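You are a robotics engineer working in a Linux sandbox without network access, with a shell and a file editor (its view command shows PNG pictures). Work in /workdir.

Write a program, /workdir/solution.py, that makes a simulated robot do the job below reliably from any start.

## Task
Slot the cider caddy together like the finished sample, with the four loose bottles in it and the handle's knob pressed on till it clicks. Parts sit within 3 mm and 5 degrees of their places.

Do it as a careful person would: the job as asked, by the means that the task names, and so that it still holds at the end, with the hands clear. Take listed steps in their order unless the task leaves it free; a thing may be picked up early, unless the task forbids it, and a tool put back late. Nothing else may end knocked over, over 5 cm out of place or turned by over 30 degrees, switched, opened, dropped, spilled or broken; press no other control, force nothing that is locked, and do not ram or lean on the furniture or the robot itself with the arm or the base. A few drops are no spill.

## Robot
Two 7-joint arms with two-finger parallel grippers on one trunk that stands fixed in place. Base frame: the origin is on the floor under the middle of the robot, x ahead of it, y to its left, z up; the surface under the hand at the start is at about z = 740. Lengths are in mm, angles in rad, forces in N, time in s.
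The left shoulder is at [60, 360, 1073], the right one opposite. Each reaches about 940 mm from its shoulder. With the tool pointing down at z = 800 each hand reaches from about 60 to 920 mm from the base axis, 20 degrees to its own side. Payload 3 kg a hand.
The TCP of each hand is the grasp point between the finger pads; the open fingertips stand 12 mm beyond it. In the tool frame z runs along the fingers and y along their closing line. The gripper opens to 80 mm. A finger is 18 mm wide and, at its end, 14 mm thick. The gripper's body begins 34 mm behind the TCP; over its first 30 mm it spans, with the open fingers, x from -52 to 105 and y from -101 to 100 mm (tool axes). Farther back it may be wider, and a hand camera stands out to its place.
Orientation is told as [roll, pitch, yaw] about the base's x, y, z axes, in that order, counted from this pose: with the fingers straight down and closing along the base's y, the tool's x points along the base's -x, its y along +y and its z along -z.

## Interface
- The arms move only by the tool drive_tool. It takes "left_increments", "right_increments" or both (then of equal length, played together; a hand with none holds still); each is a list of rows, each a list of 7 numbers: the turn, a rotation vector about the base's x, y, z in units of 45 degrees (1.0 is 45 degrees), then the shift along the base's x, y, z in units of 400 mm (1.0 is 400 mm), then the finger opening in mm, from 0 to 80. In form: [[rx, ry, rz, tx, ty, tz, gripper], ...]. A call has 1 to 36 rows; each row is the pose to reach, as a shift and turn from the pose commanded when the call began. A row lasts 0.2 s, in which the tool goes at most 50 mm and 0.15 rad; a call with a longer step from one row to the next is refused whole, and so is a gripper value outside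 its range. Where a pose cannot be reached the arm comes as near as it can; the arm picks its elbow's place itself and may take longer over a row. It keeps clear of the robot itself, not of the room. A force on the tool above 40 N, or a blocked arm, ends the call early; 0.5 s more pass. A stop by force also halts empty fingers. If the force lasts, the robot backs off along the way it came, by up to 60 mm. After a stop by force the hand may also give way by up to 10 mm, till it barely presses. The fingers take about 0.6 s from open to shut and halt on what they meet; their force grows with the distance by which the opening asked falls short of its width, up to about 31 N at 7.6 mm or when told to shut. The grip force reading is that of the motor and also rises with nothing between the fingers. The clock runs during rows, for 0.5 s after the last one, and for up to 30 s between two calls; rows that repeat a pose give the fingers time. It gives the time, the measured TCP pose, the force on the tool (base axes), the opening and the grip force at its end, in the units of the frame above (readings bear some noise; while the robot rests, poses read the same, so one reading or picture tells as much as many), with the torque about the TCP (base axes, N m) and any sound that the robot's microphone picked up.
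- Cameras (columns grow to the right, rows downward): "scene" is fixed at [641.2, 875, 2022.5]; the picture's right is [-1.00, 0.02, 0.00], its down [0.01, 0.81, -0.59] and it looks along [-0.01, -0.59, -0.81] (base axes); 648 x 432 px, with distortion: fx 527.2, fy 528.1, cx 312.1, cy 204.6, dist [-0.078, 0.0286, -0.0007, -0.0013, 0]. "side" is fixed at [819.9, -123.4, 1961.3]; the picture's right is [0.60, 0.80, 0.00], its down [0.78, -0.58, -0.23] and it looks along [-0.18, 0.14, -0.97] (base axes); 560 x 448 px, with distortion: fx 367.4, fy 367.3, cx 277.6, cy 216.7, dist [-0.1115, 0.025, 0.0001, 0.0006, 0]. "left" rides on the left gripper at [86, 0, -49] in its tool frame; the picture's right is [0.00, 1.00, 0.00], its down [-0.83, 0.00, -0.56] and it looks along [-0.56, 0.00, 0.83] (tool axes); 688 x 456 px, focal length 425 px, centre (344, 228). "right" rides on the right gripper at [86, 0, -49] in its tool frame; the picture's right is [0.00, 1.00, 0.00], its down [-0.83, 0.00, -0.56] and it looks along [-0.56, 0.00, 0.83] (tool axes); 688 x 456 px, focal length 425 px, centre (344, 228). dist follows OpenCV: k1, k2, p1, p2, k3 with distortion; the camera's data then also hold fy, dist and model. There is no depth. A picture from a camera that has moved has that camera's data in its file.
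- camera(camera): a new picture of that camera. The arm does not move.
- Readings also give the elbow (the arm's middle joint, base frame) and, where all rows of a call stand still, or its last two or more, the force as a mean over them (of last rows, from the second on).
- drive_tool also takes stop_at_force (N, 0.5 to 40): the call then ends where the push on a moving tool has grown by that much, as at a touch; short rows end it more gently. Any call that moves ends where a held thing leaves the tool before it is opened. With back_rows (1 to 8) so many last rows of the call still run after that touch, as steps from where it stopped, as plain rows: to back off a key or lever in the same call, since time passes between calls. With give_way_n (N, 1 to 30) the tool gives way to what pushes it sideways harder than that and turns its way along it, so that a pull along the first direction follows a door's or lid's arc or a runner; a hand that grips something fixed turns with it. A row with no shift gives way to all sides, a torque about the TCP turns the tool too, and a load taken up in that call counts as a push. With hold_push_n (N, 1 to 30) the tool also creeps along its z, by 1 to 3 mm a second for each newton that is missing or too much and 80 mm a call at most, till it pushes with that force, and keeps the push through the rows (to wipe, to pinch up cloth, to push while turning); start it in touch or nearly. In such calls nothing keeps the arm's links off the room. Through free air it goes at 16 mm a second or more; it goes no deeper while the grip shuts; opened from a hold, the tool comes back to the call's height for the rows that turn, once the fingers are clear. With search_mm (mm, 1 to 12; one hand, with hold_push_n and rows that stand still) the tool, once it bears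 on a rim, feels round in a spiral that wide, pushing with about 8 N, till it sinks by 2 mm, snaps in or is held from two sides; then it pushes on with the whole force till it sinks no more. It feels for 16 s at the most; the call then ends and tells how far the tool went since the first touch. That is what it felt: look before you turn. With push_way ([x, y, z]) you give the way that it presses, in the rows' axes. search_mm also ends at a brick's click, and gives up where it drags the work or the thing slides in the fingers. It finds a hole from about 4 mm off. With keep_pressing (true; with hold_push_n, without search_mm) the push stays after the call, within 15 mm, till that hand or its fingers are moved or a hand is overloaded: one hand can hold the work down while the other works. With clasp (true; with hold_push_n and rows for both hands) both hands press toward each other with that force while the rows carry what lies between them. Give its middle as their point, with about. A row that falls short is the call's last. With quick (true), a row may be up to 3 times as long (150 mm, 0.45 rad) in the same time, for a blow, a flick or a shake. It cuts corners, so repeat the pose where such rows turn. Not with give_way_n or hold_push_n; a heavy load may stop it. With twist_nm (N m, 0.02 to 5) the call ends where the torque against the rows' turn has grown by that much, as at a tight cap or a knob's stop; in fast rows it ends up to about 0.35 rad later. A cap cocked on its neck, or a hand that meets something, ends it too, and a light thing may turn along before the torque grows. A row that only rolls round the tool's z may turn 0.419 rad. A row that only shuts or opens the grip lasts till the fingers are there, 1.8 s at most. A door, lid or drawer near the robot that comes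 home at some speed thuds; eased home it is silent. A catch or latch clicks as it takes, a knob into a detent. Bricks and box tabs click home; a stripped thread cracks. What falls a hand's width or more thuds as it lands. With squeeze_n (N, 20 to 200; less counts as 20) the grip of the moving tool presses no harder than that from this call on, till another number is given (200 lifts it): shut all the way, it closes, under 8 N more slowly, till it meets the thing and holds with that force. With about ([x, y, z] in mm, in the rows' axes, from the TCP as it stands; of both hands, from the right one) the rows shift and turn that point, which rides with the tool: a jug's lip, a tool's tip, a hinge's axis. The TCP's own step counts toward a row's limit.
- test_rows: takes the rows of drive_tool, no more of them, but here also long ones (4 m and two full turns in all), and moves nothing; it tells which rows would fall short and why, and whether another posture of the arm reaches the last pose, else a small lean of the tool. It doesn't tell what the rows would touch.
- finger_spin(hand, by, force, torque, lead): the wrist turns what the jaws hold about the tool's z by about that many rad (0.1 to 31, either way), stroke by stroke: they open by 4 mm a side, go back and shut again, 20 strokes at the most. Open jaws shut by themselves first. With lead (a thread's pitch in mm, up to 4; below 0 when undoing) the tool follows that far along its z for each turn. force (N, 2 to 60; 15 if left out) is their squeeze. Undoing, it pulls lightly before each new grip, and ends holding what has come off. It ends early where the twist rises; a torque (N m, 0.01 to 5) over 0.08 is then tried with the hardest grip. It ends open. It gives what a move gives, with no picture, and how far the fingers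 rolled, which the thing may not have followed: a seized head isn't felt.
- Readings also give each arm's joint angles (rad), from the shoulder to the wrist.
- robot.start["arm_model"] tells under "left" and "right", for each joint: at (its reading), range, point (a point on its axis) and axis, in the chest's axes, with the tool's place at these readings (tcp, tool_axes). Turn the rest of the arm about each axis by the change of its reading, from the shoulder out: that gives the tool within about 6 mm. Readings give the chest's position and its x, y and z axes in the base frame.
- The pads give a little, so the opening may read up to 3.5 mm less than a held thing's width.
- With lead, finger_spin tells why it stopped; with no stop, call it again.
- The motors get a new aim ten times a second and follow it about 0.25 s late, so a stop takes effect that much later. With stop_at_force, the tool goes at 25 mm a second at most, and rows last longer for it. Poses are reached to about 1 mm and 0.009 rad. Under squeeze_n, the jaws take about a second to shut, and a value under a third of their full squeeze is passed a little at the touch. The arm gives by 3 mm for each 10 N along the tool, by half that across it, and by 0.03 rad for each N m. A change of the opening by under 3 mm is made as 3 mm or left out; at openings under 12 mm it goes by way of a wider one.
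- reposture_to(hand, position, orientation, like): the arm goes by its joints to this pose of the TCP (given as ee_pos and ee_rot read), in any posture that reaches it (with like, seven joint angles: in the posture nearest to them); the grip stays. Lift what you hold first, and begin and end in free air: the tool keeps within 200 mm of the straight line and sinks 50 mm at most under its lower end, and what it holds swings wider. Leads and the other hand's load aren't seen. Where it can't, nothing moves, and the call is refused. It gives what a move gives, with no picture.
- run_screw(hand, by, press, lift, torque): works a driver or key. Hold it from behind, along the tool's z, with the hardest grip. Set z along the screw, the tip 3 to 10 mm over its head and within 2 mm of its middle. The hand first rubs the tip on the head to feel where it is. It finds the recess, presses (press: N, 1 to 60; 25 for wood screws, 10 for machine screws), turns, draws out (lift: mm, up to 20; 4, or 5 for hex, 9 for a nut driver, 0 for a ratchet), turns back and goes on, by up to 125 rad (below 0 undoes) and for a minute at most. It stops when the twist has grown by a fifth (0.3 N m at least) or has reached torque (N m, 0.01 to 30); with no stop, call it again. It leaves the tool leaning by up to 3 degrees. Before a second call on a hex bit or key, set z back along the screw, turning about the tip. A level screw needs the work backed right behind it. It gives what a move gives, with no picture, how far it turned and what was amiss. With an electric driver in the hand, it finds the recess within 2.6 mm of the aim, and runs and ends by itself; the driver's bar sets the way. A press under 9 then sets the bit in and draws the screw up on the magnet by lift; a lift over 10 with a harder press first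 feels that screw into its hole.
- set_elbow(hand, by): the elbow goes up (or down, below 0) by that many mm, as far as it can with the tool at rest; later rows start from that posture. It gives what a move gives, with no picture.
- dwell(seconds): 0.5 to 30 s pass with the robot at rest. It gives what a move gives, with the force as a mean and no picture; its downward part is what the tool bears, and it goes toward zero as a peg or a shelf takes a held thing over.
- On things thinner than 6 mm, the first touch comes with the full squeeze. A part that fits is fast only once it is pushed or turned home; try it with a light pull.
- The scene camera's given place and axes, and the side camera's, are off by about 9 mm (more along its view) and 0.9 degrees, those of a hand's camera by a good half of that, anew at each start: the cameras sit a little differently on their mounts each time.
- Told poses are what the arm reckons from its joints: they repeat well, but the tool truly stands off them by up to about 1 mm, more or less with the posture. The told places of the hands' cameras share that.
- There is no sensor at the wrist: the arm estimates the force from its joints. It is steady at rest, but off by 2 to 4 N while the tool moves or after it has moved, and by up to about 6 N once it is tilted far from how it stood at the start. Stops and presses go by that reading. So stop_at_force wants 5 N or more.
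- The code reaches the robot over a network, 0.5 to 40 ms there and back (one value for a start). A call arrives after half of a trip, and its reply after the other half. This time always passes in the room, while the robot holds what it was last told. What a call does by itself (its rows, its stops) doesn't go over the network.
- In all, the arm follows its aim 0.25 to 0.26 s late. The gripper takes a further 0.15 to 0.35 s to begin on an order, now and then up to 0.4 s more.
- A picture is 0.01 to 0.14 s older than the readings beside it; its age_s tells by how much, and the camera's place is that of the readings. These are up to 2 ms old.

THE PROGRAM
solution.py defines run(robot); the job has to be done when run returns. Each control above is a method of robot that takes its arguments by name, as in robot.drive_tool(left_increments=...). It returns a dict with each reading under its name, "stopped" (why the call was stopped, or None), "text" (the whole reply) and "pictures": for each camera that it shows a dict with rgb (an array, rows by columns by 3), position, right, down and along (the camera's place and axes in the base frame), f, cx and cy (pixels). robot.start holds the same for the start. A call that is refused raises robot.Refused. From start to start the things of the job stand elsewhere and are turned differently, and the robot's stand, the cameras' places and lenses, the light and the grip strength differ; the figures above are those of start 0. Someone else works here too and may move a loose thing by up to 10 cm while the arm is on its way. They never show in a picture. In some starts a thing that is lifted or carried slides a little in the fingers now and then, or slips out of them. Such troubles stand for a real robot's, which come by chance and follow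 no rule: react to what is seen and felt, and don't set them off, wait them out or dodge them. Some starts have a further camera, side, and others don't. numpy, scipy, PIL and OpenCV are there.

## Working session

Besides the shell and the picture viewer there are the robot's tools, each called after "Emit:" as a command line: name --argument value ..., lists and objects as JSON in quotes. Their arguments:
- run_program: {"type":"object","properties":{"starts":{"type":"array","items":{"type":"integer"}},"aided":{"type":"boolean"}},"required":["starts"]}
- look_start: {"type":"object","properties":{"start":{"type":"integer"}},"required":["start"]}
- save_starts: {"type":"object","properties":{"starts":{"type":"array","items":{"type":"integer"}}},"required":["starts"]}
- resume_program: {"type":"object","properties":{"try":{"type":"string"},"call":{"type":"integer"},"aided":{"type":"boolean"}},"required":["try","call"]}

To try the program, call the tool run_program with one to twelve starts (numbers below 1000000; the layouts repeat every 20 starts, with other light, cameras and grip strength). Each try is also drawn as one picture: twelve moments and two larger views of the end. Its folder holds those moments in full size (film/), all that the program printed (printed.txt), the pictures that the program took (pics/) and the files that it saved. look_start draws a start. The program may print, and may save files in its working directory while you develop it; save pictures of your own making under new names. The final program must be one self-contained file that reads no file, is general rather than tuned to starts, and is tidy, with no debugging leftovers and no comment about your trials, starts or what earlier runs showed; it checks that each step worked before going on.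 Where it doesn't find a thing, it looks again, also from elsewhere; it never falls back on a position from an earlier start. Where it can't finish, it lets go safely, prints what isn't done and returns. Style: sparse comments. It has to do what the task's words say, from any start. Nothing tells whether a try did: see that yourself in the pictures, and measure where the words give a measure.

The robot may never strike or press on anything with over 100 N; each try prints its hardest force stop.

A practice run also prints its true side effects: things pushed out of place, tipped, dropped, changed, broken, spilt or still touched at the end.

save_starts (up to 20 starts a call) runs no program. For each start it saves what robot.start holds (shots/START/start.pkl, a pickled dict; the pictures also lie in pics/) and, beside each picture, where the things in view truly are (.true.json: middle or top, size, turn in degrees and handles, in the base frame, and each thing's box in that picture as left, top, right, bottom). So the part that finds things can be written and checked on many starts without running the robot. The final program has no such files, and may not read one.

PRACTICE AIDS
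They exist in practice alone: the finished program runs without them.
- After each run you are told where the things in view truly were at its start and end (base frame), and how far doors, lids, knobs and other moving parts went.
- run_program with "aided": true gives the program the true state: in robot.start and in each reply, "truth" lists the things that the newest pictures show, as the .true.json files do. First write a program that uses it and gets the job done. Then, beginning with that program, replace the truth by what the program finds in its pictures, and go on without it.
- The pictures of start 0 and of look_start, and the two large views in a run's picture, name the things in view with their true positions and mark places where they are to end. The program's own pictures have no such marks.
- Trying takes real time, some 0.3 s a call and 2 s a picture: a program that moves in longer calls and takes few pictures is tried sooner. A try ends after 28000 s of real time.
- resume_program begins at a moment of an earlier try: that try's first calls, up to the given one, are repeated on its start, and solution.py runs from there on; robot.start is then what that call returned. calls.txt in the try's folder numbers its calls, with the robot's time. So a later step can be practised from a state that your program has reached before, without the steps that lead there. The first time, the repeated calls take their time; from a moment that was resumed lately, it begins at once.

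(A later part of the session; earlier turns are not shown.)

```bash
cd /workdir && cat src/g_plan.py
```

```text
# ---------------------------------------------------------------- planning

class Grasp:
    """A pose of the tool in a part's frame, with the part's width between the pads."""

    def __init__(self, T, width, cost=0.0):
        self.T, self.width, self.cost = T, width, cost
        self.opening, self.release = min(width + 22, 80), min(width + 12, 80)


def fan(points, pitches, width, yaw=0, easy=0, cost=0.0):
    return [Grasp(hand_pose(point, yaw, sign * pitch, PAD), width, cost + abs(pitch - easy) / 50)
            for point in points for pitch in pitches for sign in ((1, -1) if pitch % 180 else (1,))]


def shy(lean, height):
    """How far a leaning hand stays short of a point at this height, for its fingertips to clear the table."""
    return max(0, 8 + (9.5 * abs(np.sin(rad(lean))) + 2.4 - height) / np.cos(rad(lean)))


def lying(points, leans, width, height, yaw=0, roll=0):
    """Grasps of a part that lies on its side, closing along its y (yaw 0), its x (yaw 90) or its z (roll 90)."""
    return [Grasp(at(*point, yaw) @ spin(X, roll) @ hand_pose((0, 0, 0), 0, lean + 90 - roll, PAD + shy(lean, height)) @ at(yaw=flip),
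                  width, abs(lean) / 50) for point in points for lean in leans for flip in (0, 180)]


def pinches(board):
    """Grasps by the faces, all round a board's rim."""
    rim = np.flatnonzero(board.n2[:, 1] > 0.9)[5::10]
    return [Grasp(hand_pose((point - 9 * n) * [1, 0, 1], 0, np.degrees(np.arctan2(-n[0], n[2])) + lean, PAD), 2 * board.high[1], 1 + abs(lean) / 50)
            for point, n in zip(board.points[rim], board.n1[rim]) for lean in (0, 40, -40)]


DIVIDER_GRASPS = (fan([(21, 0, 49), (-21, 0, 49)], (0, 15, 30), 8) + fan([(42, 0, 49), (-42, 0, 49)], (0, 15, 30, 42), 8, cost=0.3)
                  + fan([(52, 0, 50), (-52, 0, 50)], (0, 20, 40, 55), 8, cost=1.2))
GRASPS = {
    FLOOR: fan([(81, 0, 21), (-81, 0, 21)], (0, 15), 44),
    END: fan([(0, 0, 194)], (0, 15, 30), 12),
    RAIL: fan([(19, 0, 44), (-19, 0, 44)], (0, 8, 20), 8) + fan([(38, 0, 42), (-38, 0, 42)], (0, 15, 30), 8, cost=1.0),
    LOWER: DIVIDER_GRASPS,
    UPPER: DIVIDER_GRASPS,
    PEG: (fan([(0, 0, 42)], (0, 20, 40), 26, 90) + fan([(0, 6, 45), (0, -6, 45)], (38, 41, 44, 59, 63), 26, 90)
          + fan([(0, 0, 42)], (0, 20, 40), 20, cost=0.3)),
    BOTTLE: fan([(0, 0, 122)], (0, 15, 25, 35), 28),
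    KNOB: fan([(0, 0, 13)], (0,), 28) + fan([(0, 0, 15)], (20, 35), 28) + fan([(1, 0, 15.5), (-1, 0, 15.5)], (48,), 28, cost=1),
    HANDLE: fan([(0, 0, 3.2)], (90,), 28, easy=90),
    HOLDER: fan([(0, 0, 22), (48, 0, 22)], (0, 20, 35), 50),
    REST: fan([(55, 0, 18)], (0, 15), 44),
}
# Further grasps, only to get a fallen part up again.
LEANS = 0, 20, -20, 40, -40
ROUGH = {
    END: pinches(END) + lying([(0, 0, 173)], LEANS, 69, 6, 90) + lying([(0, 0, 190)], (0, -20, -40), 54, 6, 90),
    RAIL: pinches(RAIL) + lying([(x, 0, 25) for x in (0, 25, -25, 50, -50)], (0, 15, -15, 30, -30), 50, 4, roll=90),
    **{d: pinches(d) + lying([(x, 0, 30) for x in (22, -22, 50, -50)], (0, 15, -15, 30, -30), 60, 4, roll=90) for d in (LOWER, UPPER)},
    PEG: (lying([(0, 0, 39)], LEANS, 26, 10, 90) + lying([(0, 0, 39), (0, 0, 14)], LEANS, 20, 13)
          + lying([(0, 0, 26)], (0, 25, -25), 52, 10, roll=90) + lying([(0, 0, 26)], (0, 25, -25), 52, 13, 90, 90)
          + fan([(0, 0, 12)], (180, 160), 20, easy=180) + fan([(2.5, 0, 12), (-2.5, 0, 12)], (135,), 20, easy=180)),
    BOTTLE: lying([(0, 0, 55)], (0, -25, 25, -45), 51, 25) + lying([(0, 0, 25)], (25, 50), 51, 25) + lying([(0, 0, 122)], (0, -25, -50), 28, 25),
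    KNOB: (lying([(0, 0, 11)], LEANS, 28, 14) + lying([(0, 0, 10.5)], (0,), 21, 11, roll=90)
           + fan([(0, 0, 8)], (180, 160), 28, easy=180) + fan([(1, 0, 5.5), (-1, 0, 5.5)], (132,), 28, easy=180)),
    HANDLE: lying([(0, 0, 6)], (0, 30, 55), 28, 14) + lying([(0, 0, z) for z in (45, 85, 130, 174)], (0, 30, -30, -55), 16, 8),
}
SMALL, BOARDS = (PEG, KNOB, BOTTLE), (END, RAIL, LOWER, UPPER)
NOTHING = ()
SLIDE = 36.0
UP = np.array([[0, 0, 25.0]])


class Seat:
    """A place in the caddy, in the floor's frame; a part comes in by the offsets in way and stays once it is within depth."""

    def __init__(self, shape, T, way, stage):
        self.shape, self.T, self.way, self.stage = shape, T, np.array(way, float), stage
        self.thing, self.anchors, self.corrections = None, [], 0
        self.depth = {END: 50, HANDLE: 171, KNOB: 14}.get(shape, 6)


def make_seats():
    seats = []
    for shape, T in ASSEMBLED[1:]:
        x, y = np.sign(T[:2, 3])
        stage, way = {LOWER: (0, [(0, 0, 22), (0, 0, 8)]), UPPER: (1, [(0, 0, 80), (0, 0, 66)]),
                      END: (2, [(58 * x, 0, 42), (55 * x, 0, 6)]), PEG: (3, [(14 * x, 0, 42), (0, 0, 31)]),
                      RAIL: (3, [(0, 14 * y, 74), (0, 0, 56)]), BOTTLE: (4, [(0, 0, 96), (0, 0, 80)]),
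                      HANDLE: (5, [(195, 0, 0), (180, 0, 0)]), KNOB: (6, [(-40, 0, 0), (-24, 0, 0)])}[shape]
        seats.append(Seat(shape, T, way, stage))
    for seat in seats:
        seat.anchors = [s for s in seats if s.shape is {UPPER: LOWER, RAIL: END, HANDLE: END, KNOB: HANDLE}.get(seat.shape)]
    return sorted(seats, key=lambda seat: (seat.stage, seat.shape is RAIL))


def backed(T, by):
    return T @ at(z=-by)


def all_grasps(shape):
    return GRASPS[shape] + ROUGH.get(shape, [])


def hand_points(tool, opening):
    return np.concatenate([apply(tool, PALM.hull[::12])] + [finger.hull[::3] for finger in fingers(FINGER, tool, opening)])


def suited(shape, grasp, lie):
    """The lie, labelled so that a grasp comes from above and clears the table; None if it cannot."""
    T = min((lie @ twin for twin in twins(shape)), key=lambda T: (T @ grasp.T)[2, 2])
    tool = T @ grasp.T
    return T if tool[2, 2] < -0.3 and min(part.lowest for part in [Thing(PALM, tool)] + fingers(FINGER, tool, grasp.opening)) > 2 else None


def ladder(shape, grasp):
    """The lies by way of which a part can be brought into a grasp, the nearest first; each with the grasp that takes it on."""
    rests, steps, grasps = lies(shape), {}, [grasp]
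    for _ in rests:
        for (k, lie), option in itertools.product(enumerate(rests), sorted(grasps, key=lambda option: option.cost)):
            if k not in steps and (T := suited(shape, option, lie)) is not None:
                steps[k] = T, option
        grasps = [option for option in all_grasps(shape)
                  if shape in BOARDS or any(suited(shape, option, rests[k]) is not None for k in steps)]
    return [step for k, step in steps.items() if k or shape not in BOARDS]


class Plan:
    """An arm takes thing @ taken with a grasp and leaves it at goal @ put, coming in by the offsets in way.

    With a giver (a plan for the other arm) it takes the thing from that arm's hand, which waits at meeting.
    """

    def __init__(self, cost=np.inf, thing=None, arm=None, grasp=None, taken=None, put=None, goal=None, way=()):
        self.cost, self.thing, self.arm, self.grasp, self.taken, self.put = cost, thing, arm, grasp, taken, put
        self.goal, self.way, self.giver, self.meeting = goal, way, None, None


class Ground:
    """Distances to the things, each taken as solid down to the table."""
    CELL, LOW, SIZE = 4.0, np.array([100, -760, TABLE]), np.array([250, 380, 56])

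    def __init__(self, things):
        patches = [patch for t in things for patch in np.split(apply(t.T, t.shape.corners), t.shape.cuts)]
        height = np.full(self.SIZE[1::-1], -99, np.float32)
        for patch in sorted(patches, key=lambda patch: patch[:, 2].max()):
            cv2.fillPoly(height, [np.round((patch[:, :2] - self.LOW[:2]) / self.CELL).astype(np.int32)], patch[:, 2].max() - TABLE)
        level = np.array([cv2.distanceTransform((height < k * self.CELL).astype(np.uint8), cv2.DIST_L2, 5)
                          for k in range(self.SIZE[2])]).clip(0, 99) ** 2
        self.field = level.copy()
        for k in (1, 2, 3, 5, 7, 10):
            np.minimum(self.field[k:], level[:-k] + k * k, out=self.field[k:])

    def clearance(self, points):
        i, j, k = np.moveaxis(np.clip((points - self.LOW) / self.CELL + 0.5, 0, self.SIZE - 1).astype(int), -1, 0)
        return np.sqrt(self.field[k, j, i]) * self.CELL


def sheet(x, y, z, step=12):
    return np.stack(np.meshgrid(np.linspace(-x, x, int(2 * x / step) + 1), np.linspace(-y, y, int(2 * y / step) + 1), [z]), -1).reshape(-1, 3)


def lane(side, pitch):
    """Points of the hand as it puts a peg in."""
    hand = apply(at(yaw=90 - 90 * side) @ hand_pose((PEG_X + 6, 0, 48), 180 * (pitch > 0), pitch, PAD), PALM.hull)
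    hand = hand[hand[:, 2] < 120]
    return hand[np.unique(np.round(hand / [24, 24, 10]), axis=0, return_index=True)[1]]


# The room that the work needs about the floor: for the ends, for the hand with a peg (either way up), for the hands above.
END_ROOM = sheet(135, 88, 0, 22)
LANES = [[lane(side, pitch) for pitch in (41, -59)] for side in (1, -1)]
HEAD_ROOM = np.r_[sheet(112, 112, 115, 40), sheet(100, 172, 125, 40), sheet(330, 100, 160, 40)]
BALLS = [Shape("ball", [Lathe(GREY, [(r * np.sin(a), -r * np.cos(a)) for a in np.linspace(0, np.pi, 9)])], 30) for r in Chain.BALLS + 15]
WORK = Shape("work", [block(GREY, (-150, 150), (-120, 120), (0, 200)), block(GREY, (-270, 270), (-100, 100), (0, 200))], 20)


class Planner(Bench):
    def __init__(self, robot):
        super().__init__(robot)
        self.seats, self.floor, self.site = make_seats(), None, None
        self.known_takes, self.misses, self.regrasps = {}, Counter(), Counter()

    def caddy(self):
        return [self.floor] + [seat.thing for seat in self.seats if seat.thing]

    def loose(self, shape):
        return [t for t in super().loose(shape) if all(t is not seat.thing for seat in self.seats)]

    def small(self):
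        return [t for shape in SMALL for t in self.loose(shape)]

    def open_seats(self):
        stage = min((seat.stage for seat in self.seats if not seat.thing), default=None)
        return [seat for seat in self.seats if seat.stage == stage and not seat.thing]

    def goal(self, seat):
        """Where a part has to go, given how the parts that take it stand; along the handle these sway, so there the floor counts."""
        nominal = T = self.floor.T @ seat.T
        anchors = [a for a in seat.anchors if a.thing]
        if len(anchors) == 1:
            T = anchors[0].thing.T @ inv(anchors[0].T) @ seat.T
        if len(anchors) == 2:
            joints = [np.r_[a.T[0, 3], seat.T[1, 3], seat.T[2, 3] + 40 * (seat.shape is RAIL)] for a in anchors]
            planned = apply(self.floor.T, joints)
            found = np.array([apply(a.thing.T @ inv(a.T), joint) for a, joint in zip(anchors, joints)])
            R = swing(planned[0] - planned[1], found[0] - found[1])
            T = pose(found.mean(0) + R @ (T[:3, 3] - planned.mean(0)), R @ T[:3, :3])
        return T @ at(z=apply(inv(T), nominal[:3, 3])[2]) if seat.shape in (HANDLE, KNOB) else T

    def way(self, seat):
        return seat.way @ (self.goal(seat) @ inv(seat.T))[:3, :3].T

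    def stance(self, arm, poses, things, width):
        """What it costs to have the hand at these poses, for nearness to the things and for awkward joints."""
        q, awkward = arm.chain.solve(poses)
        if not np.isfinite(awkward).all():
            return np.inf
        room = 14.0
        for T, joints in zip(poses, q):
            room = arm.room(T, things, width, NOTHING, joints, room)
            if room < 2:
                return np.inf
        return awkward.max() + 3.5 * ramp(room, 14, 2) ** 2 + 5 * ramp(-arm.sign * poses[0][1, 3], 130, 350)

    def cheapest(self, arm, grasp, T, shape, judge, limit):
        """The twin of a part at T that suits a grasp best, and its cost."""
        options = [twin for twin in twins(shape) if (T @ twin @ grasp.T)[2, 2] < 0.17]
        best = limit, None
        if options:
            tools = [T @ twin @ grasp.T for twin in options]
            bias = np.array([abs(tool[2, 1]) * 6 + abs(arm.chain.twist(tool) - arm.chain.bearing(tool)) / 300 for tool in tools])
            bounds = arm.chain.solve(tools)[1] + bias
            for k in np.argsort(bounds):
                if bounds[k] < best[0]:
                    cost = judge(tools[k]) + bias[k]
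                    if cost < best[0]:
                        best = cost, options[k]
        return best

    @staticmethod
    def coming(tool):
        return [tool, backed(tool, 35), backed(tool, 75), shifted(tool, 40 * Z)]

    @staticmethod
    def going(tool, way):
        return [tool, shifted(tool, 40 * Z)] + [shifted(tool, step * share) for step in way for share in (0.5, 1)]

    def taking(self, arm, grasp, thing, things):
        def judge(tool):
            if arm.room(tool, [thing], grasp.opening, NOTHING, limit=3) < 1.5:
                return np.inf
            return self.stance(arm, self.coming(tool), things, grasp.opening)

        key = arm, grasp, hash(b"".join(t.T.tobytes() for t in [thing] + things))
        if key not in self.known_takes:
            self.known_takes[key] = self.cheapest(arm, grasp, thing.T, thing.shape, judge, np.inf)
        return self.known_takes[key]

    def putting(self, arm, grasp, shape, goal, way, things, limit=np.inf):
        return self.cheapest(arm, grasp, goal, shape, lambda tool: self.stance(arm, self.going(tool, way), things, grasp.release), limit)

    def surcharge(self, thing, arm, grasp):
        return grasp.cost + abs(thing.p[1] - 150 * arm.sign) / 600 + 1.2 * self.misses[thing, arm] + 3 * self.misses[thing, arm, grasp]

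    def blocked(self, shape, goal, way, things):
        path = [Thing(shape, shifted(goal, step * share)) for step in way for share in (0, 0.5, 1)]
        return any(between(part, t, 3) < 3 for t in things if t not in self.caddy() for part in path)

    def plan(self, thing, goal, way, ignored=(), in_hand=False, limit=9.0, arms=None, grasps=None):
        """The best way for one arm to take a thing and put it at the goal, coming in by the offsets in way."""
        things = [t for t in self.things if t is not thing and t not in ignored]
        best = Plan(limit)
        if self.blocked(thing.shape, goal, way, things):
            return best
        for grasp, arm in itertools.product(sorted(grasps or GRASPS[thing.shape], key=lambda grasp: grasp.cost), arms or self.arms):
            cost = (grasp.cost if in_hand else self.surcharge(thing, arm, grasp)) + abs(goal[1, 3] - 150 * arm.sign) / 600
            if cost < best.cost:
                take_cost, taken = (0, at()) if in_hand else self.taking(arm, grasp, thing, things)
                if cost + take_cost < best.cost:
                    put_cost, put = self.putting(arm, grasp, thing.shape, goal, way, things, best.cost - cost - take_cost)
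                    if put is not None:
                        best = Plan(cost + put_cost + take_cost, thing, arm, grasp, taken, put, goal, way)
        return best

    def takes(self, arm, thing, ignored=()):
< truncated lines 285-309 >
...tertools.product((480, 560, 640), (-220, -110, 0, 110, 220), (860, 920, 980, 1050))]
        costs = awkwardness(tools) + [(T[2, 3] - TABLE) / 150 + 2 * ramp(norm((T - self.floor.T)[:2, 3]), 220, 120) for T in tools]
        things = [t for t in self.things if t is not thing]
        for k in np.argsort(costs)[:np.isfinite(costs).sum()]:
            T, their = tools[k], tools[k] @ relative
            paths = {giver: [T, backed(T, 75)], taker: [their, backed(their, 75)]}
            if (giver.room(T, things, load=(thing.shape, inv(first.grasp.T))) > 25
                    and all(self.stance(arm, path, things, 80) < 4 for arm, path in paths.items())):
                return costs[k] + 3 * ramp(spare, 16, 3), T
        return np.inf, None

    def plan_handover(self, thing, goal, way, ignored=(), limit=26.0, arms=None):
        """The best way for one arm to take a thing as it lies and to pass it to the other, which puts it at the goal."""
        things = [t for t in self.things if t is not thing and t not in ignored]
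        best = Plan(limit)
        for arm in () if self.blocked(thing.shape, goal, way, things) else arms or self.arms:
            firsts = self.takes(arm.other, thing, ignored)[:8]
            puts = [(grasp, *self.putting(arm, grasp, thing.shape, goal, way, things)) for grasp in GRASPS[thing.shape] if firsts]
            seconds = [Plan(cost + grasp.cost, thing, arm, grasp, None, put, goal, way) for grasp, cost, put in puts if put is not None]
            pairs = sorted(itertools.product(firsts, seconds), key=lambda pair: pair[0].cost + pair[1].cost)
            for (first, second), twin in itertools.product(pairs[:60], twins(thing.shape)[::6 if thing.shape.round else 1]):
                if first.cost + second.cost + 3.5 < best.cost:
                    cost, meeting = self.meeting(first, second, inv(first.grasp.T) @ twin @ second.grasp.T)
                    if first.cost + second.cost + cost < best.cost:
                        best = Plan(first.cost + second.cost + cost, thing, arm, second.grasp, twin, second.put, goal, way)
                        best.giver, best.meeting = first, meeting
        return best

    def openings(self, thing, others, ground):
        """Shifts along the table that are free for a part, those first after which a hand has most room to take it."""
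        gaps, shifts = {t: between(thing, t, 6) for t in others}, []
        for yaw in range(0, 360, 15):
            for length in range(12, 200, 12):
                moved = Thing(thing.shape, at(yaw=yaw) @ at(length) @ at(yaw=-yaw) @ thing.T)
                if inset(self.outline, moved.middle) < 40 or any(between(moved, t, 6) < before - 1.5 for t, before in gaps.items()):
                    break
                shifts += [moved.p - thing.p] * (length > 20)
        options = [(tool, grasp.opening) for grasp in all_grasps(thing.shape) for twin in twins(thing.shape)
                   if (tool := thing.T @ twin @ grasp.T)[2, 2] < -0.5 and abs(tool[2, 1]) < 0.1 + 0.3 * (thing.shape in BOARDS)]
        if not (shifts and options):
            return []
        awkward = np.minimum(*(arm.chain.solve([tool for tool, _ in options])[1] for arm in self.arms))
        shifts = np.array(shifts)
        costs = [np.minimum(extra, 9) + 9 * ramp(ground.clearance(hand_points(*option) + shifts[:, None]).min(1), 25, 0)
                 for option, extra in zip(options, awkward)]
        return shifts[np.argsort(np.sort(costs, 0)[:3].mean(0) + norm(shifts, axis=1) / 60)]

    def plan_drag(self, thing, ignored=()):
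        """An arm, its pose with the shut fingertips on top of a part, and the shift by which they draw it into the open."""
        others = [t for t in self.things if t is not thing and t not in ignored]
        ground, sky = Ground(others), thing.middle + 9000 * Z
        feet = (thing.middle + sheet(48, 48, 0, 8)) * [1, 1, 0] + TABLE * Z
        tops = sky + (feet - sky) * thing.shape.entry(apply(inv(thing.T), sky), apply(inv(thing.T), feet), 0)[:, None].clip(0, 1)
        heights = tops[:, 2].reshape(13, 13) - TABLE
        firm = ndimage.minimum_filter(heights, 3 if thing.shape in BOARDS else 1).ravel() > (4 if thing.shape in BOARDS else 0.85 * heights.max())
        tops = sorted(tops[firm], key=lambda top: norm(top - thing.middle))
        hands = [hand_pose((0, 0, 0), yaw, lean) @ at(9.5 * np.sign(lean), 0, -12) for yaw in range(0, 360, 30) for lean in (0, 25, 45)]
        presses = [(shifted(hand, top), norm(top - thing.middle) / 25 + 4 * (1 + hand[2, 2])) for top in tops[::len(tops) // 7 + 1] for hand in hands]
        options = sorted(((cost + awkward, arm, tool) for arm in self.arms if presses
                          for (tool, cost), awkward in zip(presses, arm.chain.solve([tool for tool, _ in presses])[1])
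                          if np.isfinite(awkward) and arm.room(tool, others, 0, limit=4) > 3), key=lambda option: option[0])
        for by in self.openings(thing, others, ground)[:40] if options else ():
            for _, arm, tool in options[:40]:
                if self.stance(arm, [shifted(tool, by * share + z * Z) for share, z in ((1, 0), (0.5, 0), (0, 0), (0, 40), (1, 40))], others, 0) < 12:
                    return arm, tool, by

    def arms_for(self, seat):
        """The handle and the knob each go in by the arm on their side, so that the other arm can back them up."""
        return {HANDLE: [self.left], KNOB: [self.right]}.get(seat.shape, self.arms)

    def plan_seat(self, seat, ignored=(), in_hand=False, leeway=0):
        """The best plan to fill a seat with one of the loose parts."""
        best, goal = Plan(), self.goal(seat)
        for thing in sorted(self.loose(seat.shape), key=lambda t: norm(t.p - goal[:3, 3]))[:1 if in_hand else None]:
            limit = min(best.cost, 9 + leeway + 3 * (seat.shape not in SMALL) + 2 * self.regrasps[thing])
            plan = self.plan(thing, goal, self.way(seat), ignored, in_hand, limit, self.arms_for(seat))
            best = plan if plan.arm else best
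        return best

    def sweep(self, plan, in_hand=False):
        """The forearm, the hand and its load at the stations of a plan."""
        grasp = plan.grasp
        poses = [] if in_hand or plan.giver else self.coming(plan.thing.T @ plan.taken @ grasp.T)
        poses += [] if plan.goal is None else self.going(plan.goal @ plan.put @ grasp.T, plan.way)
        parts = [part for T in poses for part in plan.arm.body(T, grasp.opening, (plan.thing.shape, inv(grasp.T)))]
        balls = [Thing(ball, pose(p)) for q in plan.arm.chain.solve(poses)[0] for ball, p in zip(BALLS, plan.arm.chain.links(q))]
        parts += [ball for ball in balls if ball.lowest < TABLE + 150]
        return parts + (self.sweep(plan.giver) if plan.giver else [])

    def crowd(self, site):
        """The small things that would be in the way of work at a site, or hard to get at beside it."""
        room = apply(site, np.concatenate([sheet(160, 135, 10), HEAD_ROOM] + [options[0] for options in LANES]))
        return [t for t in self.small() if t.distance(room).min() < 14]

    def sites(self):
        """Poses of the floor that leave room for the work, with their costs, the best first; its x points to the left."""
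        fixed = [t for t in self.things if t not in self.caddy() + self.small()]
        early, late = (Ground([t for t in fixed if t in self.sample or t.shape not in gone])
                       for gone in ((LOWER, UPPER), (LOWER, UPPER, END, RAIL)))
        present = at(*self.floor.p[:2], TABLE, 90 + wrap(heading(self.floor.T) - 90, 180))
        sites = np.array([present] + [at(x, y, TABLE, yaw) for x in range(470, 721, 8) for y in range(-160, 161, 8) for yaw in range(42, 139, 8)])
        costs = []
        for part in np.array_split(sites, 40):
            def placed(points):
                return points @ part[:, :3, :3].transpose(0, 2, 1) + part[:, None, :3, 3]

            room = np.minimum(early.clearance(placed(END_ROOM)).min(1), late.clearance(placed(HEAD_ROOM)).min(1))
            edge = inset(self.outline, placed(sheet(135, 78, 0, 150))).min(1)
            lanes = np.array([[late.clearance(placed(points)).min(1) for points in options] for options in LANES])
            costs += list(6 * ramp(room, 36, 0) ** 2 + 5 * ramp(edge, 45, 0) ** 2 + 50 * (np.minimum(room, edge) < 4)
                          + (4 * ramp(lanes, 20, 0) ** 2 + 20 * (lanes < 2) + [[0], [1]]).min(1).sum(0))
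        yaws = np.array([heading(T) for T in sites])
        costs += ((yaws - 90) / 30) ** 2 + ((sites[:, 0, 3] - 570) / 110) ** 2 + (sites[:, 1, 3] / 130) ** 2
        costs[0] -= 0.8
        for k in np.argsort(costs)[:100]:
            costs[k] += 0.4 * (len(self.crowd(sites[k])) - 7)
        found = []
        for _ in range(5):
            k = np.argmin(costs)
            found.append((costs[k], sites[k]))
            costs += 30 * ramp(norm(sites[:, :2, 3] - sites[k, :2, 3], axis=1) + 2 * np.abs(yaws - yaws[k]), 50, 0)
        return found

    def riders(self, stand):
        """The parts that lie on the rest or stand in a rack, the tallest last."""
        shapes = {REST: [HANDLE], RACK: [LOWER, UPPER, RAIL, END]}.get(stand.shape, [])
        return [t for shape in shapes for t in self.loose(shape) if stand.distance(t.hull).min() < 3 and norm((t.middle - stand.middle)[:2]) < 70]

    def slide_by(self, stand, by):
        for thing in [stand] + self.riders(stand):
            thing.T = shifted(thing.T, by)

    def slides(self):
        """Ways to make room by sliding the holder, the rest or a rack whose divider is boxed in a little outward: {stand: shift}."""
        choices = []
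        for stand in self.loose(HOLDER) + self.loose(REST) + self.loose(RACK):
            load = [stand] + self.riders(stand)
            others = [t for t in self.things if t not in load + self.small()]
            ways = [turn(Z * rad(yaw)) @ Y * np.sign(stand.p[1]) for yaw in (0, 30, -30, 60, -60)]
            if stand.shape is RACK:
                divider = load[1]
                around = [t for t in others + load if t is not divider]
                boxed_in = all(self.taking(arm, grasp, divider, around)[0] > 8 for grasp in GRASPS[divider.shape] for arm in self.arms)
                ways = [stand.T[:3, 1]] * boxed_in
            free = [(stand, SLIDE * way) for way in ways if inset(self.outline, stand.hull + SLIDE * way).min() > 8
                    and all(between(Thing(t.shape, shifted(t.T, SLIDE * way)), other, 10) > 8 for t in load for other in others)]
            choices.append(free[:1] + [None] * (stand.shape is not RACK or not free))
        return [dict(filter(None, choice)) for choice in itertools.product(*choices)]

    def rehearse(self, site):
        """Plans the whole build at a site; returns the cost of its hardest step."""
        before, costs = {t: t.T for t in self.things}, [0.0]
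        if not self.stands_at(site):
            costs.append(self.plan(self.floor, site, UP, self.small(), limit=20).cost)
        self.floor.T = site
        while self.open_seats() and max(costs) < 20:
            for seat in self.open_seats():
                plan = self.plan_seat(seat, self.small(), seat.shape in SMALL)
                if plan.arm:
                    plan.thing.T, seat.thing = self.goal(seat), plan.thing
                    costs.append(plan.cost)
                    break
            else:
                costs.append(30 - len(costs) / 2)
                note("stuck at", seat.shape.name)
        for seat in self.seats:
            seat.thing = None
        for thing, T in before.items():
            thing.T = T
        note("rehearsal", site[:3, 3], heading(site), np.array(costs))
        return max(costs)

    def stands_at(self, site):
        return np.all(np.array(gap(nearest_twin(FLOOR, self.floor.T, site), site)) < (5, 2.5))

    def choose_site(self):
        """Where to build, and what to slide aside for it."""
        def supposing(slides, task, *arguments):
            for stand, by in slides.items():
                self.slide_by(stand, by)
            result = task(*arguments)
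            for stand, by in slides.items():
                self.slide_by(stand, -by)
            return result

        options = [(cost + 2.5 * len(slides), site, slides) for slides in self.slides() for cost, site in supposing(slides, self.sites)]
        tried = []
        for cost, site, slides in sorted(options, key=lambda option: option[0])[:8]:
            note("site cost", cost, [t.name for t in slides])
            tried.append((supposing(slides, self.rehearse, site) + 0.6 * len(tried), site, slides))
            if min(entry[0] for entry in tried) < 6.5 + 0.6 * len(tried):
                break
        _, site, slides = min(tried, key=lambda entry: entry[0])
        return site, {stand: shifted(stand.T, by) for stand, by in slides.items()}

    def spots(self, thing, lie, keep_clear, onward=None):
        """Free poses on the table, the best first; with onward (a plan), ones from which its hand can take the thing."""
        ground = Ground([t for t in self.things if t is not thing] + keep_clear)
        grid = np.stack(np.meshgrid(np.arange(420, 860, 12), np.arange(-560, 561, 12), [TABLE]), -1).reshape(-1, 3)
        here = thing.middle * [1, 1, 0] + TABLE * Z
        travel = norm(grid - here, axis=1) / 300 + 2 * ramp(np.minimum(*(norm(grid - arm.chain.shoulder, axis=1) for arm in self.arms)), 700, 900)
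        yaws, costs = heading(thing.T) + np.arange(0, 360, 20), []
        for yaw in yaws:
            T = at(yaw=yaw) @ lie
            outline = grid[:, None] + apply(T, thing.shape.hull[::len(thing.shape.hull) // 24]) * [1, 1, 0]
            room = np.minimum(ground.clearance(outline), inset(self.outline, outline) + 10).min(1)
            cost = travel + 3 * ramp(room, 100, 22) ** 2 + 99 * (room < 22) + abs(wrap(yaw - yaws[0])) / 400
            if onward:
                tool = T @ onward.grasp.T
                hand = np.concatenate([apply(backed(tool, by), PALM.hull[::8]) for by in (0, 50)])
                wrists = grid + apply(tool, -207 * Z) - onward.arm.chain.shoulder
                twist = wrap(yaw_of(tool) - np.degrees(np.arctan2(wrists[:, 1], wrists[:, 0])) + 45 * onward.arm.sign)
                cost += 6 * ramp(ground.clearance(grid[:, None] + hand[hand[:, 2] < 300]).min(1), 30, 0) ** 2
                cost += 4 * (ramp(np.abs(twist), 90, 160) + ramp(norm(wrists, axis=1), 620, 780) + ramp(norm(wrists, axis=1), 400, 280))
                cost += 5 * ramp(-onward.arm.sign * grid[:, 1], 130, 350)
            costs.append(cost)
        costs = np.array(costs)
        for _ in range(30):
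            k, j = np.unravel_index(np.argmin(costs), costs.shape)
            if costs[k, j] < 99:
                yield at(*grid[j], yaws[k]) @ lie
            costs += ramp(norm(grid - grid[j], axis=1), 70, 20) * (1 + 2 * ramp(np.abs(wrap(yaws - yaws[k])), 80, 20))[:, None]
```

```bash
cd /workdir && sed -n 283,312p src/g_plan.py; sed -n 1,370p src/h_job.py
```

```text
    def takes(self, arm, thing, ignored=()):
        """Every way for an arm to take a thing as it lies, the best first."""
        things = [t for t in self.things if t is not thing and t not in ignored]
        options = [(grasp, *self.taking(arm, grasp, thing, things)) for grasp in all_grasps(thing.shape)]
        return sorted((Plan(cost + self.surcharge(thing, arm, grasp), thing, arm, grasp, taken)
                       for grasp, cost, taken in options if taken is not None), key=lambda plan: plan.cost)

    def meeting(self, first, second, relative):
        """Where the giving hand waits for the taking one, which stands at relative to it; and the cost of that."""
        giver, taker, thing = first.arm, second.arm, first.thing
        hand = giver.body(at(), first.grasp.release, NOTHING)
        spare = min(between(a, b, 16) for by in (0, 30, -30) for a in hand
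                    for b in taker.body(backed(relative, by) if by >= 0 else at(z=-by) @ relative, second.grasp.opening, NOTHING))
        if spare < 3:
            return np.inf, None
        turns = [hand_pose((0, 0, 0), yaw - 90 * giver.sign, lean) @ at(yaw=twist)
                 for yaw in (-60, -30, 0, 30, 60) for lean in (0, 25, 45, 65, 85) for twist in range(0, 360, 30)]
        turns = [T for T in turns if (T @ relative)[2, 2] < 0.1 and (T @ relative)[1, 2] * giver.sign > -0.2]
        if not turns:
            return np.inf, None

        def awkwardness(tools):
            return giver.chain.solve(tools)[1] + taker.chain.solve([T @ relative for T in tools])[1]

        easiest = np.argsort(awkwardness([shifted(T, (560, 0, 930)) for T in turns]))[:6]
        tools = [shifted(turns[k], p) for k in easiest for p in itertools.product((480, 560, 640), (-220, -110, 0, 110, 220), (860, 920, 980, 1050))]
        costs = awkwardness(tools) + [(T[2, 3] - TABLE) / 150 + 2 * ramp(norm((T - self.floor.T)[:2, 3]), 220, 120) for T in tools]
        things = [t for t in self.things if t is not thing]
        for k in np.argsort(costs)[:np.isfinite(costs).sum()]:


# ---------------------------------------------------------------- handling

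ON_TABLE = spread(8, 0.6, 0.5, 5)
IN_HAND = np.r_[5, 0.5, 5, rad([0.9, 5, 0.7])]
PLAY = {FLOOR: FIXED, END: np.r_[0.6, 0.6, 0.3, rad([1.2, 0.2, 0.5])], HANDLE: spread(0.6, 0.3, 2.5), KNOB: spread(0.8, 0.5, 2.5),
        BOTTLE: spread(1, 0.08, 0.15), **dict.fromkeys((RAIL, LOWER, UPPER, PEG), spread(0.8, 0.5, 0.3))}
NEAR, FAR = (8, 5, 3, 2), (30, 20, 12, 7, 4, 2)


def enough(thing):
    """The share of a thing's outline that has to be found; glass gives weak edges."""
    return 0.33 if thing.shape is BOTTLE else 0.48


def shows(quality, thing):
    return merit(quality, [thing]) > enough(thing)


def may_be_there(quality, thing):
    """Whether a thing shows, as far as it is not hidden."""
    share, count = quality[thing]
    return shows(quality, thing) or share * count + 6 > 0.65 * count


class Handler(Planner):
    def __init__(self, robot):
        super().__init__(robot)
        self.attempt, self.missing, self.drags = None, [], Counter()

    def park(self, *arms):
        for arm in arms:
            try:
                arm.park()
            except NoWay:
                arm.other.park()
                arm.park()

    def spot_check(self, thing, views):
        """Refits a resting thing; it is lost if it does not show there."""
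        before = thing.T
        for reaches in (NEAR, FAR):
            quality = fit({thing: spread(0.3, 0.4)}, views, self.things, reaches, [([thing], pose(thing.middle), ON_TABLE)])
            note("spot", thing.name, quality[thing], step_between(before, thing.T))
            if shows(quality, thing):
                return gap(before, nearest_twin(thing.shape, thing.T, before))
            thing.T = before
        raise Lost(thing)

    def close_on(self, arm, thing, grasp):
        """Goes the last of the way to a thing and shuts the fingers on it."""
        tool = thing.T @ grasp.T
        arm.settle(backed(tool, 24))
        if arm.feel((tool - arm.T)[:3, 3], 7) and gap(arm.T, tool)[0] > 3:
            raise Lost(thing)
        arm.grip(0)
        note("grip", thing.name, arm.width, step_between(tool, arm.T))
        if not -4.5 < arm.width - grasp.width < 1.5:
            arm.grip(grasp.opening)
            raise Lost(thing)
        pad = inv(arm.T) @ tool @ at(z=PAD)
        squared = pose(pad[:3, 3] * [1, 0, 1], swing(pad[:3, 1], Y) @ pad[:3, :3])
        arm.take(thing, squared @ at(z=-PAD) @ inv(grasp.T), grasp)

    def take_hold(self, plan):
        """Looks at the thing from above, goes down and shuts the fingers on it."""
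        arm, thing, grasp = plan.arm, plan.thing, plan.grasp
        self.park(arm.other)
        self.attempt, thing.T = plan, thing.T @ plan.taken
        arm.travel(backed(thing.T @ grasp.T, 75), grasp.opening)
        for back in (75, 40):
            if back < 75:
                arm.move(backed(thing.T @ grasp.T, back), speed=16)
            before = thing.T
            shift, degrees = self.spot_check(thing, [arm.snap()])
            thing.T = nearest_twin(thing.shape, thing.T, before)
            if shift > 10 or degrees > 12:
                self.attempt = None
                raise Trouble(f"the {thing.name} had moved")
        self.close_on(arm, thing, grasp)

    def hand_over(self, plan):
        taker, giver, thing = plan.arm, plan.giver.arm, plan.thing
        giver.travel(plan.meeting)
        self.attempt = plan
        giver.take(thing, giver.hold @ plan.taken, giver.grasp)
        taker.travel(backed(thing.T @ plan.grasp.T, 75), plan.grasp.opening)
        self.watch(giver, [giver.snap(), taker.snap()], caddy=False)
        tool = thing.T @ plan.grasp.T
        if min(between(a, b, 5) for a in taker.body(tool, plan.grasp.opening) for b in giver.body(load=NOTHING)) < 0.5:
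            raise Trouble(f"the {thing.name} has shifted in the fingers")
        taker.move(backed(tool, 50), speed=12)
        self.close_on(taker, thing, plan.grasp)
        giver.release()
        giver.move(backed(giver.T, 75), speed=10)
        giver.park()

    def pick(self, plan):
        if plan.giver:
            self.pick(plan.giver)
            self.hand_over(plan)
        else:
            self.take_hold(plan)
            plan.arm.move(shifted(plan.arm.T, 40 * Z), speed=10)

    def hidden(self, thing):
        """Among the bottles too little shows of a divider to measure it."""
        return thing.shape in (LOWER, UPPER) and any(t.shape is BOTTLE for t in self.caddy())

    def watch(self, arm, views, extra=None, caddy=True, play=IN_HAND):
        """Refits the caddy and what the arm holds, trusting this arm's own camera for where they are."""
        members = self.caddy() if caddy else []
        level = at(*self.floor.p[:2], TABLE, heading(self.floor.T)) @ inv(self.floor.T)
        for thing in members:
            thing.T = level @ thing.T
        free = {t: PLAY[t.shape] for t in members if t.shape is not BOTTLE and not self.hidden(t)}
        frame = list(free)
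        free.update(extra or {})
        slack = {v: spread(0.25, 0.04) if v.mount is arm.mount else spread(1.2, 0.2) for v in views}
        groups = [(members, self.floor.T, spread(5, 0.15, 0.6, 2))]
        if arm.held:
            free[arm.held] = FIXED
            groups.append(([arm.held], arm.T @ at(z=PAD), play))
        before = {t: t.T for t in [*members, *free]}
        for reaches, swung in [(NEAR, 0), (FAR, 0)] + [(FAR, a) for a in (15, -15, 35, -35) if arm.held]:
            if arm.held:
                arm.held.T = arm.T @ at(z=PAD) @ spin(Y, swung) @ at(z=-PAD) @ arm.hold
            quality = fit(free, views, self.things, reaches, groups, slack=slack)
            note("watch", "%.2f" % merit(quality, frame), *[f"{t.name} {quality[t][0]:.2f}/{quality[t][1]} {np.round(step_between(before[t], t.T) * [1, 1, 1, 57, 57, 57], 1)}" for t in [*members[:1], arm.held, *(extra or ())] if t])
            found = not members or merit(quality, frame) > 0.5
            if found and (not arm.held or may_be_there(quality, arm.held)):
                if arm.held:
                    arm.hold = inv(arm.T) @ arm.held.T
                return quality
            for thing, T in before.items():
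                thing.T = T
        raise Trouble(f"the {arm.held.name} does not show in the hand") if found else Lost(self.floor)

    def let_go(self, arm):
        arm.release()
        arm.move(shifted(arm.T, 40 * Z), speed=8)

    def send_watcher(self, arm, goal, tools):
        """Brings the other hand's camera to where it sees the held part and its goal, clear of these poses of the hand."""
        focus = [arm.held, Thing(arm.held.shape, goal)]
        try:
            self.approach(arm.other, focus, 190 + 0.8 * arm.held.shape.radius, facing=arm.T[:3, 1],
                          keep_off=list(zip(tools, arm.chain.solve(tools)[0])))
        except NoWay:
            note("no watcher")

    def mind_hold(self, arm, goal):
        """Makes sure that the hand has room at the goal, as the thing now lies in it."""
        tool = goal @ inv(arm.hold)
        q, awkward = arm.chain.solve([tool])
        if np.isinf(awkward[0]) or arm.room(tool, arm.obstacles(), arm.grasp.release, NOTHING, q[0]) < -1:
            raise Trouble(f"the {arm.held.name} has shifted in the fingers")

    def set_down(self, arm, goal):
        """Stands what the arm holds on the table."""
        thing = arm.held
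        arm.travel(shifted(goal @ inv(arm.hold), 25 * Z))
        self.send_watcher(arm, goal, self.going(goal @ inv(arm.hold), UP))
        low = arm.T
        with suppress(Trouble):
            self.watch(arm, [arm.snap(), arm.other.snap()], caddy=False)
            self.mind_hold(arm, goal)
            low = shifted(goal @ inv(arm.hold), 8 * Z)
        arm.settle(low)
        if not arm.feel(Z * (TABLE - 8 - thing.lowest), 6, 1.5):
            note("no touch")
        self.let_go(arm)
        thing.T = shifted(goal, (thing.p - goal[:3, 3]) * [1, 1, 0])
        self.spot_check(thing, [arm.snap(), arm.other.snap()])

    def carry(self, thing, spots, both_hands=False):
        """Takes a thing to the first of these spots that it can be brought to; returns whether there was one."""
        for spot in itertools.islice(spots, 3 if both_hands else None) if any(self.takes(arm, thing) for arm in self.arms) else ():
            plan = self.plan_handover(thing, spot, UP) if both_hands else self.plan(thing, spot, UP, limit=15, grasps=all_grasps(thing.shape))
            if plan.arm:
                note("shift", thing.name, spot[:3, 3], spot[2, :3], plan.arm.side + "+" * both_hands, plan.cost)
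                self.pick(plan)
                self.set_down(plan.arm, spot @ plan.put)
                self.misses = Counter({key: count for key, count in self.misses.items() if key[0] is not thing})
                return True
        return False

    def shift(self, thing, keep_clear=()):
        """Moves a thing out of the way of the work."""
        return any(self.carry(thing, self.spots(thing, lie, [Thing(WORK, self.site), *keep_clear])) for lie in lies(thing.shape))

    def regrasp(self, thing, onward, both_hands=False):
        """Leaves a thing where and how the hand of a plan can better take it."""
        others = [t for t in self.things if t is not thing]
        for lie, grasp in ladder(thing.shape, onward.grasp) if self.regrasps[thing] < 4 else ():
            spots = (spot for spot in self.spots(thing, lie, [], Plan(arm=onward.arm, grasp=grasp))
                     if self.taking(onward.arm, grasp, Thing(thing.shape, spot), others)[0] < max(8.5 - onward.cost, 3.5) + 2 * self.regrasps[thing])
            if self.carry(thing, spots, both_hands):
                self.regrasps[thing] += 1
                return True
        return False

    def drag(self, thing):
        """Presses on a part that lies too tight for any grasp and draws it into the open."""
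        plan = self.drags[thing] < 5 and self.plan_drag(thing)
        if not plan:
            return False
        arm, tool, by = plan
        note("shift", thing.name, by, "drag", 0)
        self.drags[thing] += 1
        self.park(arm.other)
        arm.travel(shifted(tool, 40 * Z), 0)
        arm.settle(shifted(tool, 8 * Z))
        if arm.feel(-11 * Z, 6, 1.5):
            arm.drive([shifted(arm.T, -2.5 * Z)] * 2)
            arm.feel(by, 16)
        thing.T = shifted(thing.T, (arm.T - tool)[:3, 3] * [1, 1, 0])
        arm.feel(40 * Z, 30, 5)
        self.missing.append(thing)
        return True

    def clear(self, parts, but=None):
        """Moves one of the small things that stand among these parts; returns whether it did."""
        things = [t for t in self.small() if t is not but and any(between(part, t, 12) < 12 for part in parts)]
        return any(self.shift(t, parts) for t in things)

    def slide(self, stand, goal):
        """Draws the holder or the rest along the table, or a rack by the end that stands in it."""
        load, by = [stand] + self.riders(stand), goal[:3, 3] - stand.p
        if self.clear([Thing(t.shape, shifted(t.T, by)) for t in load]):
            return False
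        grip = load[-1] if stand.shape is RACK else stand
        plan = self.plan(grip, shifted(grip.T, by), [], load, limit=14)
        note("slide", stand.name, by, plan.cost)
        if plan.arm:
            self.take_hold(plan)
            start, plan.arm.held = plan.arm.T[:3, 3], None
            plan.arm.feel(by * [1, 1, 0], 12, 2)
            self.slide_by(stand, plan.arm.T[:3, 3] - start)
            self.let_go(plan.arm)
            view = self.glance(plan.arm, load, 300)
            for thing in load:
                self.spot_check(thing, [view])
        return True

    def look_round(self, focus, distance, count):
        """Pictures of some things from several sides, by both hands where they reach."""
        views, y = [], focus[0].middle[1]
        near, far = sorted(self.arms, key=lambda arm: -arm.sign * y)
        for arm in [near] * (count // 2) + [far if abs(y) < 200 and count > 2 else near] * (count // 2):
            self.park(arm.other)
            with suppress(NoWay):
                views.append(self.glance(arm, focus, distance, unlike=views))
        return views

    def look_about(self, point):
        """Pictures of the table round a point, from high enough to clear whatever lies there."""
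        space = Thing(SPACE, at(*point[:2], TABLE))
        self.park(*self.arms)
        self.things.append(space)
        try:
            return self.look_round([space], 360, 4)
        finally:
            self.things.remove(space)

    def rate(self, thing, views, reaches):
        """Fits a thing that may lie anyhow; returns how well it shows."""
        others, slack = [t for t in self.things if t is not thing], dict.fromkeys(views, spread(0.7, 0.1))
        share = merit(fit({thing: spread(6, 10)}, views, others, reaches, slack=slack), [thing])
        thing.T = levelled(thing.shape, thing.T)
        resting = Thing(thing.shape, settled(thing.shape, thing.T))
        if resting.T is not None:
            quality = fit({resting: FIXED}, views, others, (4, 2), [([resting], pose(resting.middle), spread(15, 0.01, 0.01, 8))], slack=slack)
            if merit(quality, [resting]) > share - 0.06:
                share, thing.T = merit(quality, [resting]), resting.T
        return share

    def hunt(self, thing, views, area):
        """Puts a thing where the views speak most for it; returns how well it shows there."""
        clues = Clues(sorted(set(thing.shape.colours)), views, self.things, self.outline, area)
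        hunches = [thing.T] + [self.goal(seat) for seat in self.open_seats() if seat.shape is thing.shape]
        rated = []
        for score, T in clues.likely_poses(thing.shape, hunches):
            guess = Thing(thing.shape, T)
            share = self.rate(guess, views, (10, 6, 4, 2))
            clearance = min(guess.lowest - TABLE, *(between(guess, t, 20) for t in self.things))
            rated.append((share + 0.5 * score - ramp(abs(clearance), 2.5, 15), share, guess.T))
            note("  guess", round(score, 2), round(share, 2), round(clearance, 1), guess.middle, guess.T[2, :3])
        _, share, thing.T = max(rated, key=lambda entry: entry[0])
        return share

    def find_again(self, thing):
        """Finds a thing that was moved or has fallen; returns the pictures taken for it."""
        if thing in self.things:
            self.things.remove(thing)
        views = self.look_about(thing.middle)
        area = [(c - 260, c + 260) for c in thing.middle[:2]]
        for stops in (STOPS, MORE_STOPS, []):
            for _ in range(2):
                if self.hunt(thing, views, area) < 0.25:
                    break
                self.things.append(thing)
                views += self.look_round([thing], 170 + thing.shape.radius, 2)
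                share = self.rate(thing, views, NEAR)
                note("found", thing.name, round(share, 2), thing.middle, thing.T[2, :3])
                if share > enough(thing):
                    return views
                self.things.remove(thing)
            views, area = views + self.tour(stops), ROOM
        raise Stuck(f"the {thing.name} cannot be found")

    def find_caddy(self):
        """Finds the floor again with all that stands on it."""
        members, centre = self.caddy(), self.floor.middle
        templates = [Template([(t.shape, inv(self.floor.T) @ t.T) for t in members], 360, 20)]
        views = self.look_about(centre)
        share, found = self.best_match(templates, views, [(c - 190, c + 190) for c in centre[:2]], 5, members)
        note("caddy", share, found and found[0].T)
        if share < 0.4:
            raise Stuck("the caddy cannot be found")
        for member, match in zip(members, found):
            member.T = match.T
        return views

    def review(self, point, views):
        """Measures again what stands round a point; returns what no longer shows."""
        members = [t for t in self.caddy() if len(self.caddy()) > 1]
        near = [t for t in self.things if t not in self.sample and norm((t.middle - point)[:2]) < 130 + t.shape.radius]
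        quality = {}
        if set(near) & set(members):
            quality = self.watch(self.right, views, {t: 2 * PLAY[t.shape] for t in members if not self.hidden(t)})
        for thing in near:
            if thing not in members:
                before = thing.T
                quality.update(fit({thing: FIXED}, views, self.things, NEAR, [([thing], pose(thing.middle), ON_TABLE)]))
                thing.T = thing.T if shows(quality, thing) and gap(before, thing.T)[0] > 2 else before
        note("review", *[f"{t.name} {q[0]:.2f}/{q[1]}" for t, q in quality.items()])
        return [t for t in quality if not may_be_there(quality, t)]


SPACE = Shape("space", [block(GREY, (-130, 130), (-130, 130), (0, 170))], 20)


# ---------------------------------------------------------------- the job

class Stuck(Exception):
    """The job cannot go on."""


ASIDE = [(0, 0), (0, 0), (0.8, 0), (-0.8, 0), (0, 1), (0, -1), (1.6, 0), (-1.6, 0)]


def clicked(reply):
    return any(sound in str(reply.get("heard")) for sound in ("snap", "click"))


class Job(Handler):
    def __init__(self, robot):
        super().__init__(robot)
        self.to_slide, self.laid, self.inspected, self.clicked = {}, False, 0, False

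    def error(self, seat):
        """How far a part is from its place in the caddy: mm and degrees."""
        place = self.floor.T @ seat.T
        T = nearest_twin(seat.shape, seat.thing.T, place)
        return norm(apply(T, seat.shape.middle) - apply(place, seat.shape.middle)), gap(T, place)[1]

    def inward(self, seat):
        return -unit(self.way(seat)[-1] * [1, 1, seat.shape is not END])
```

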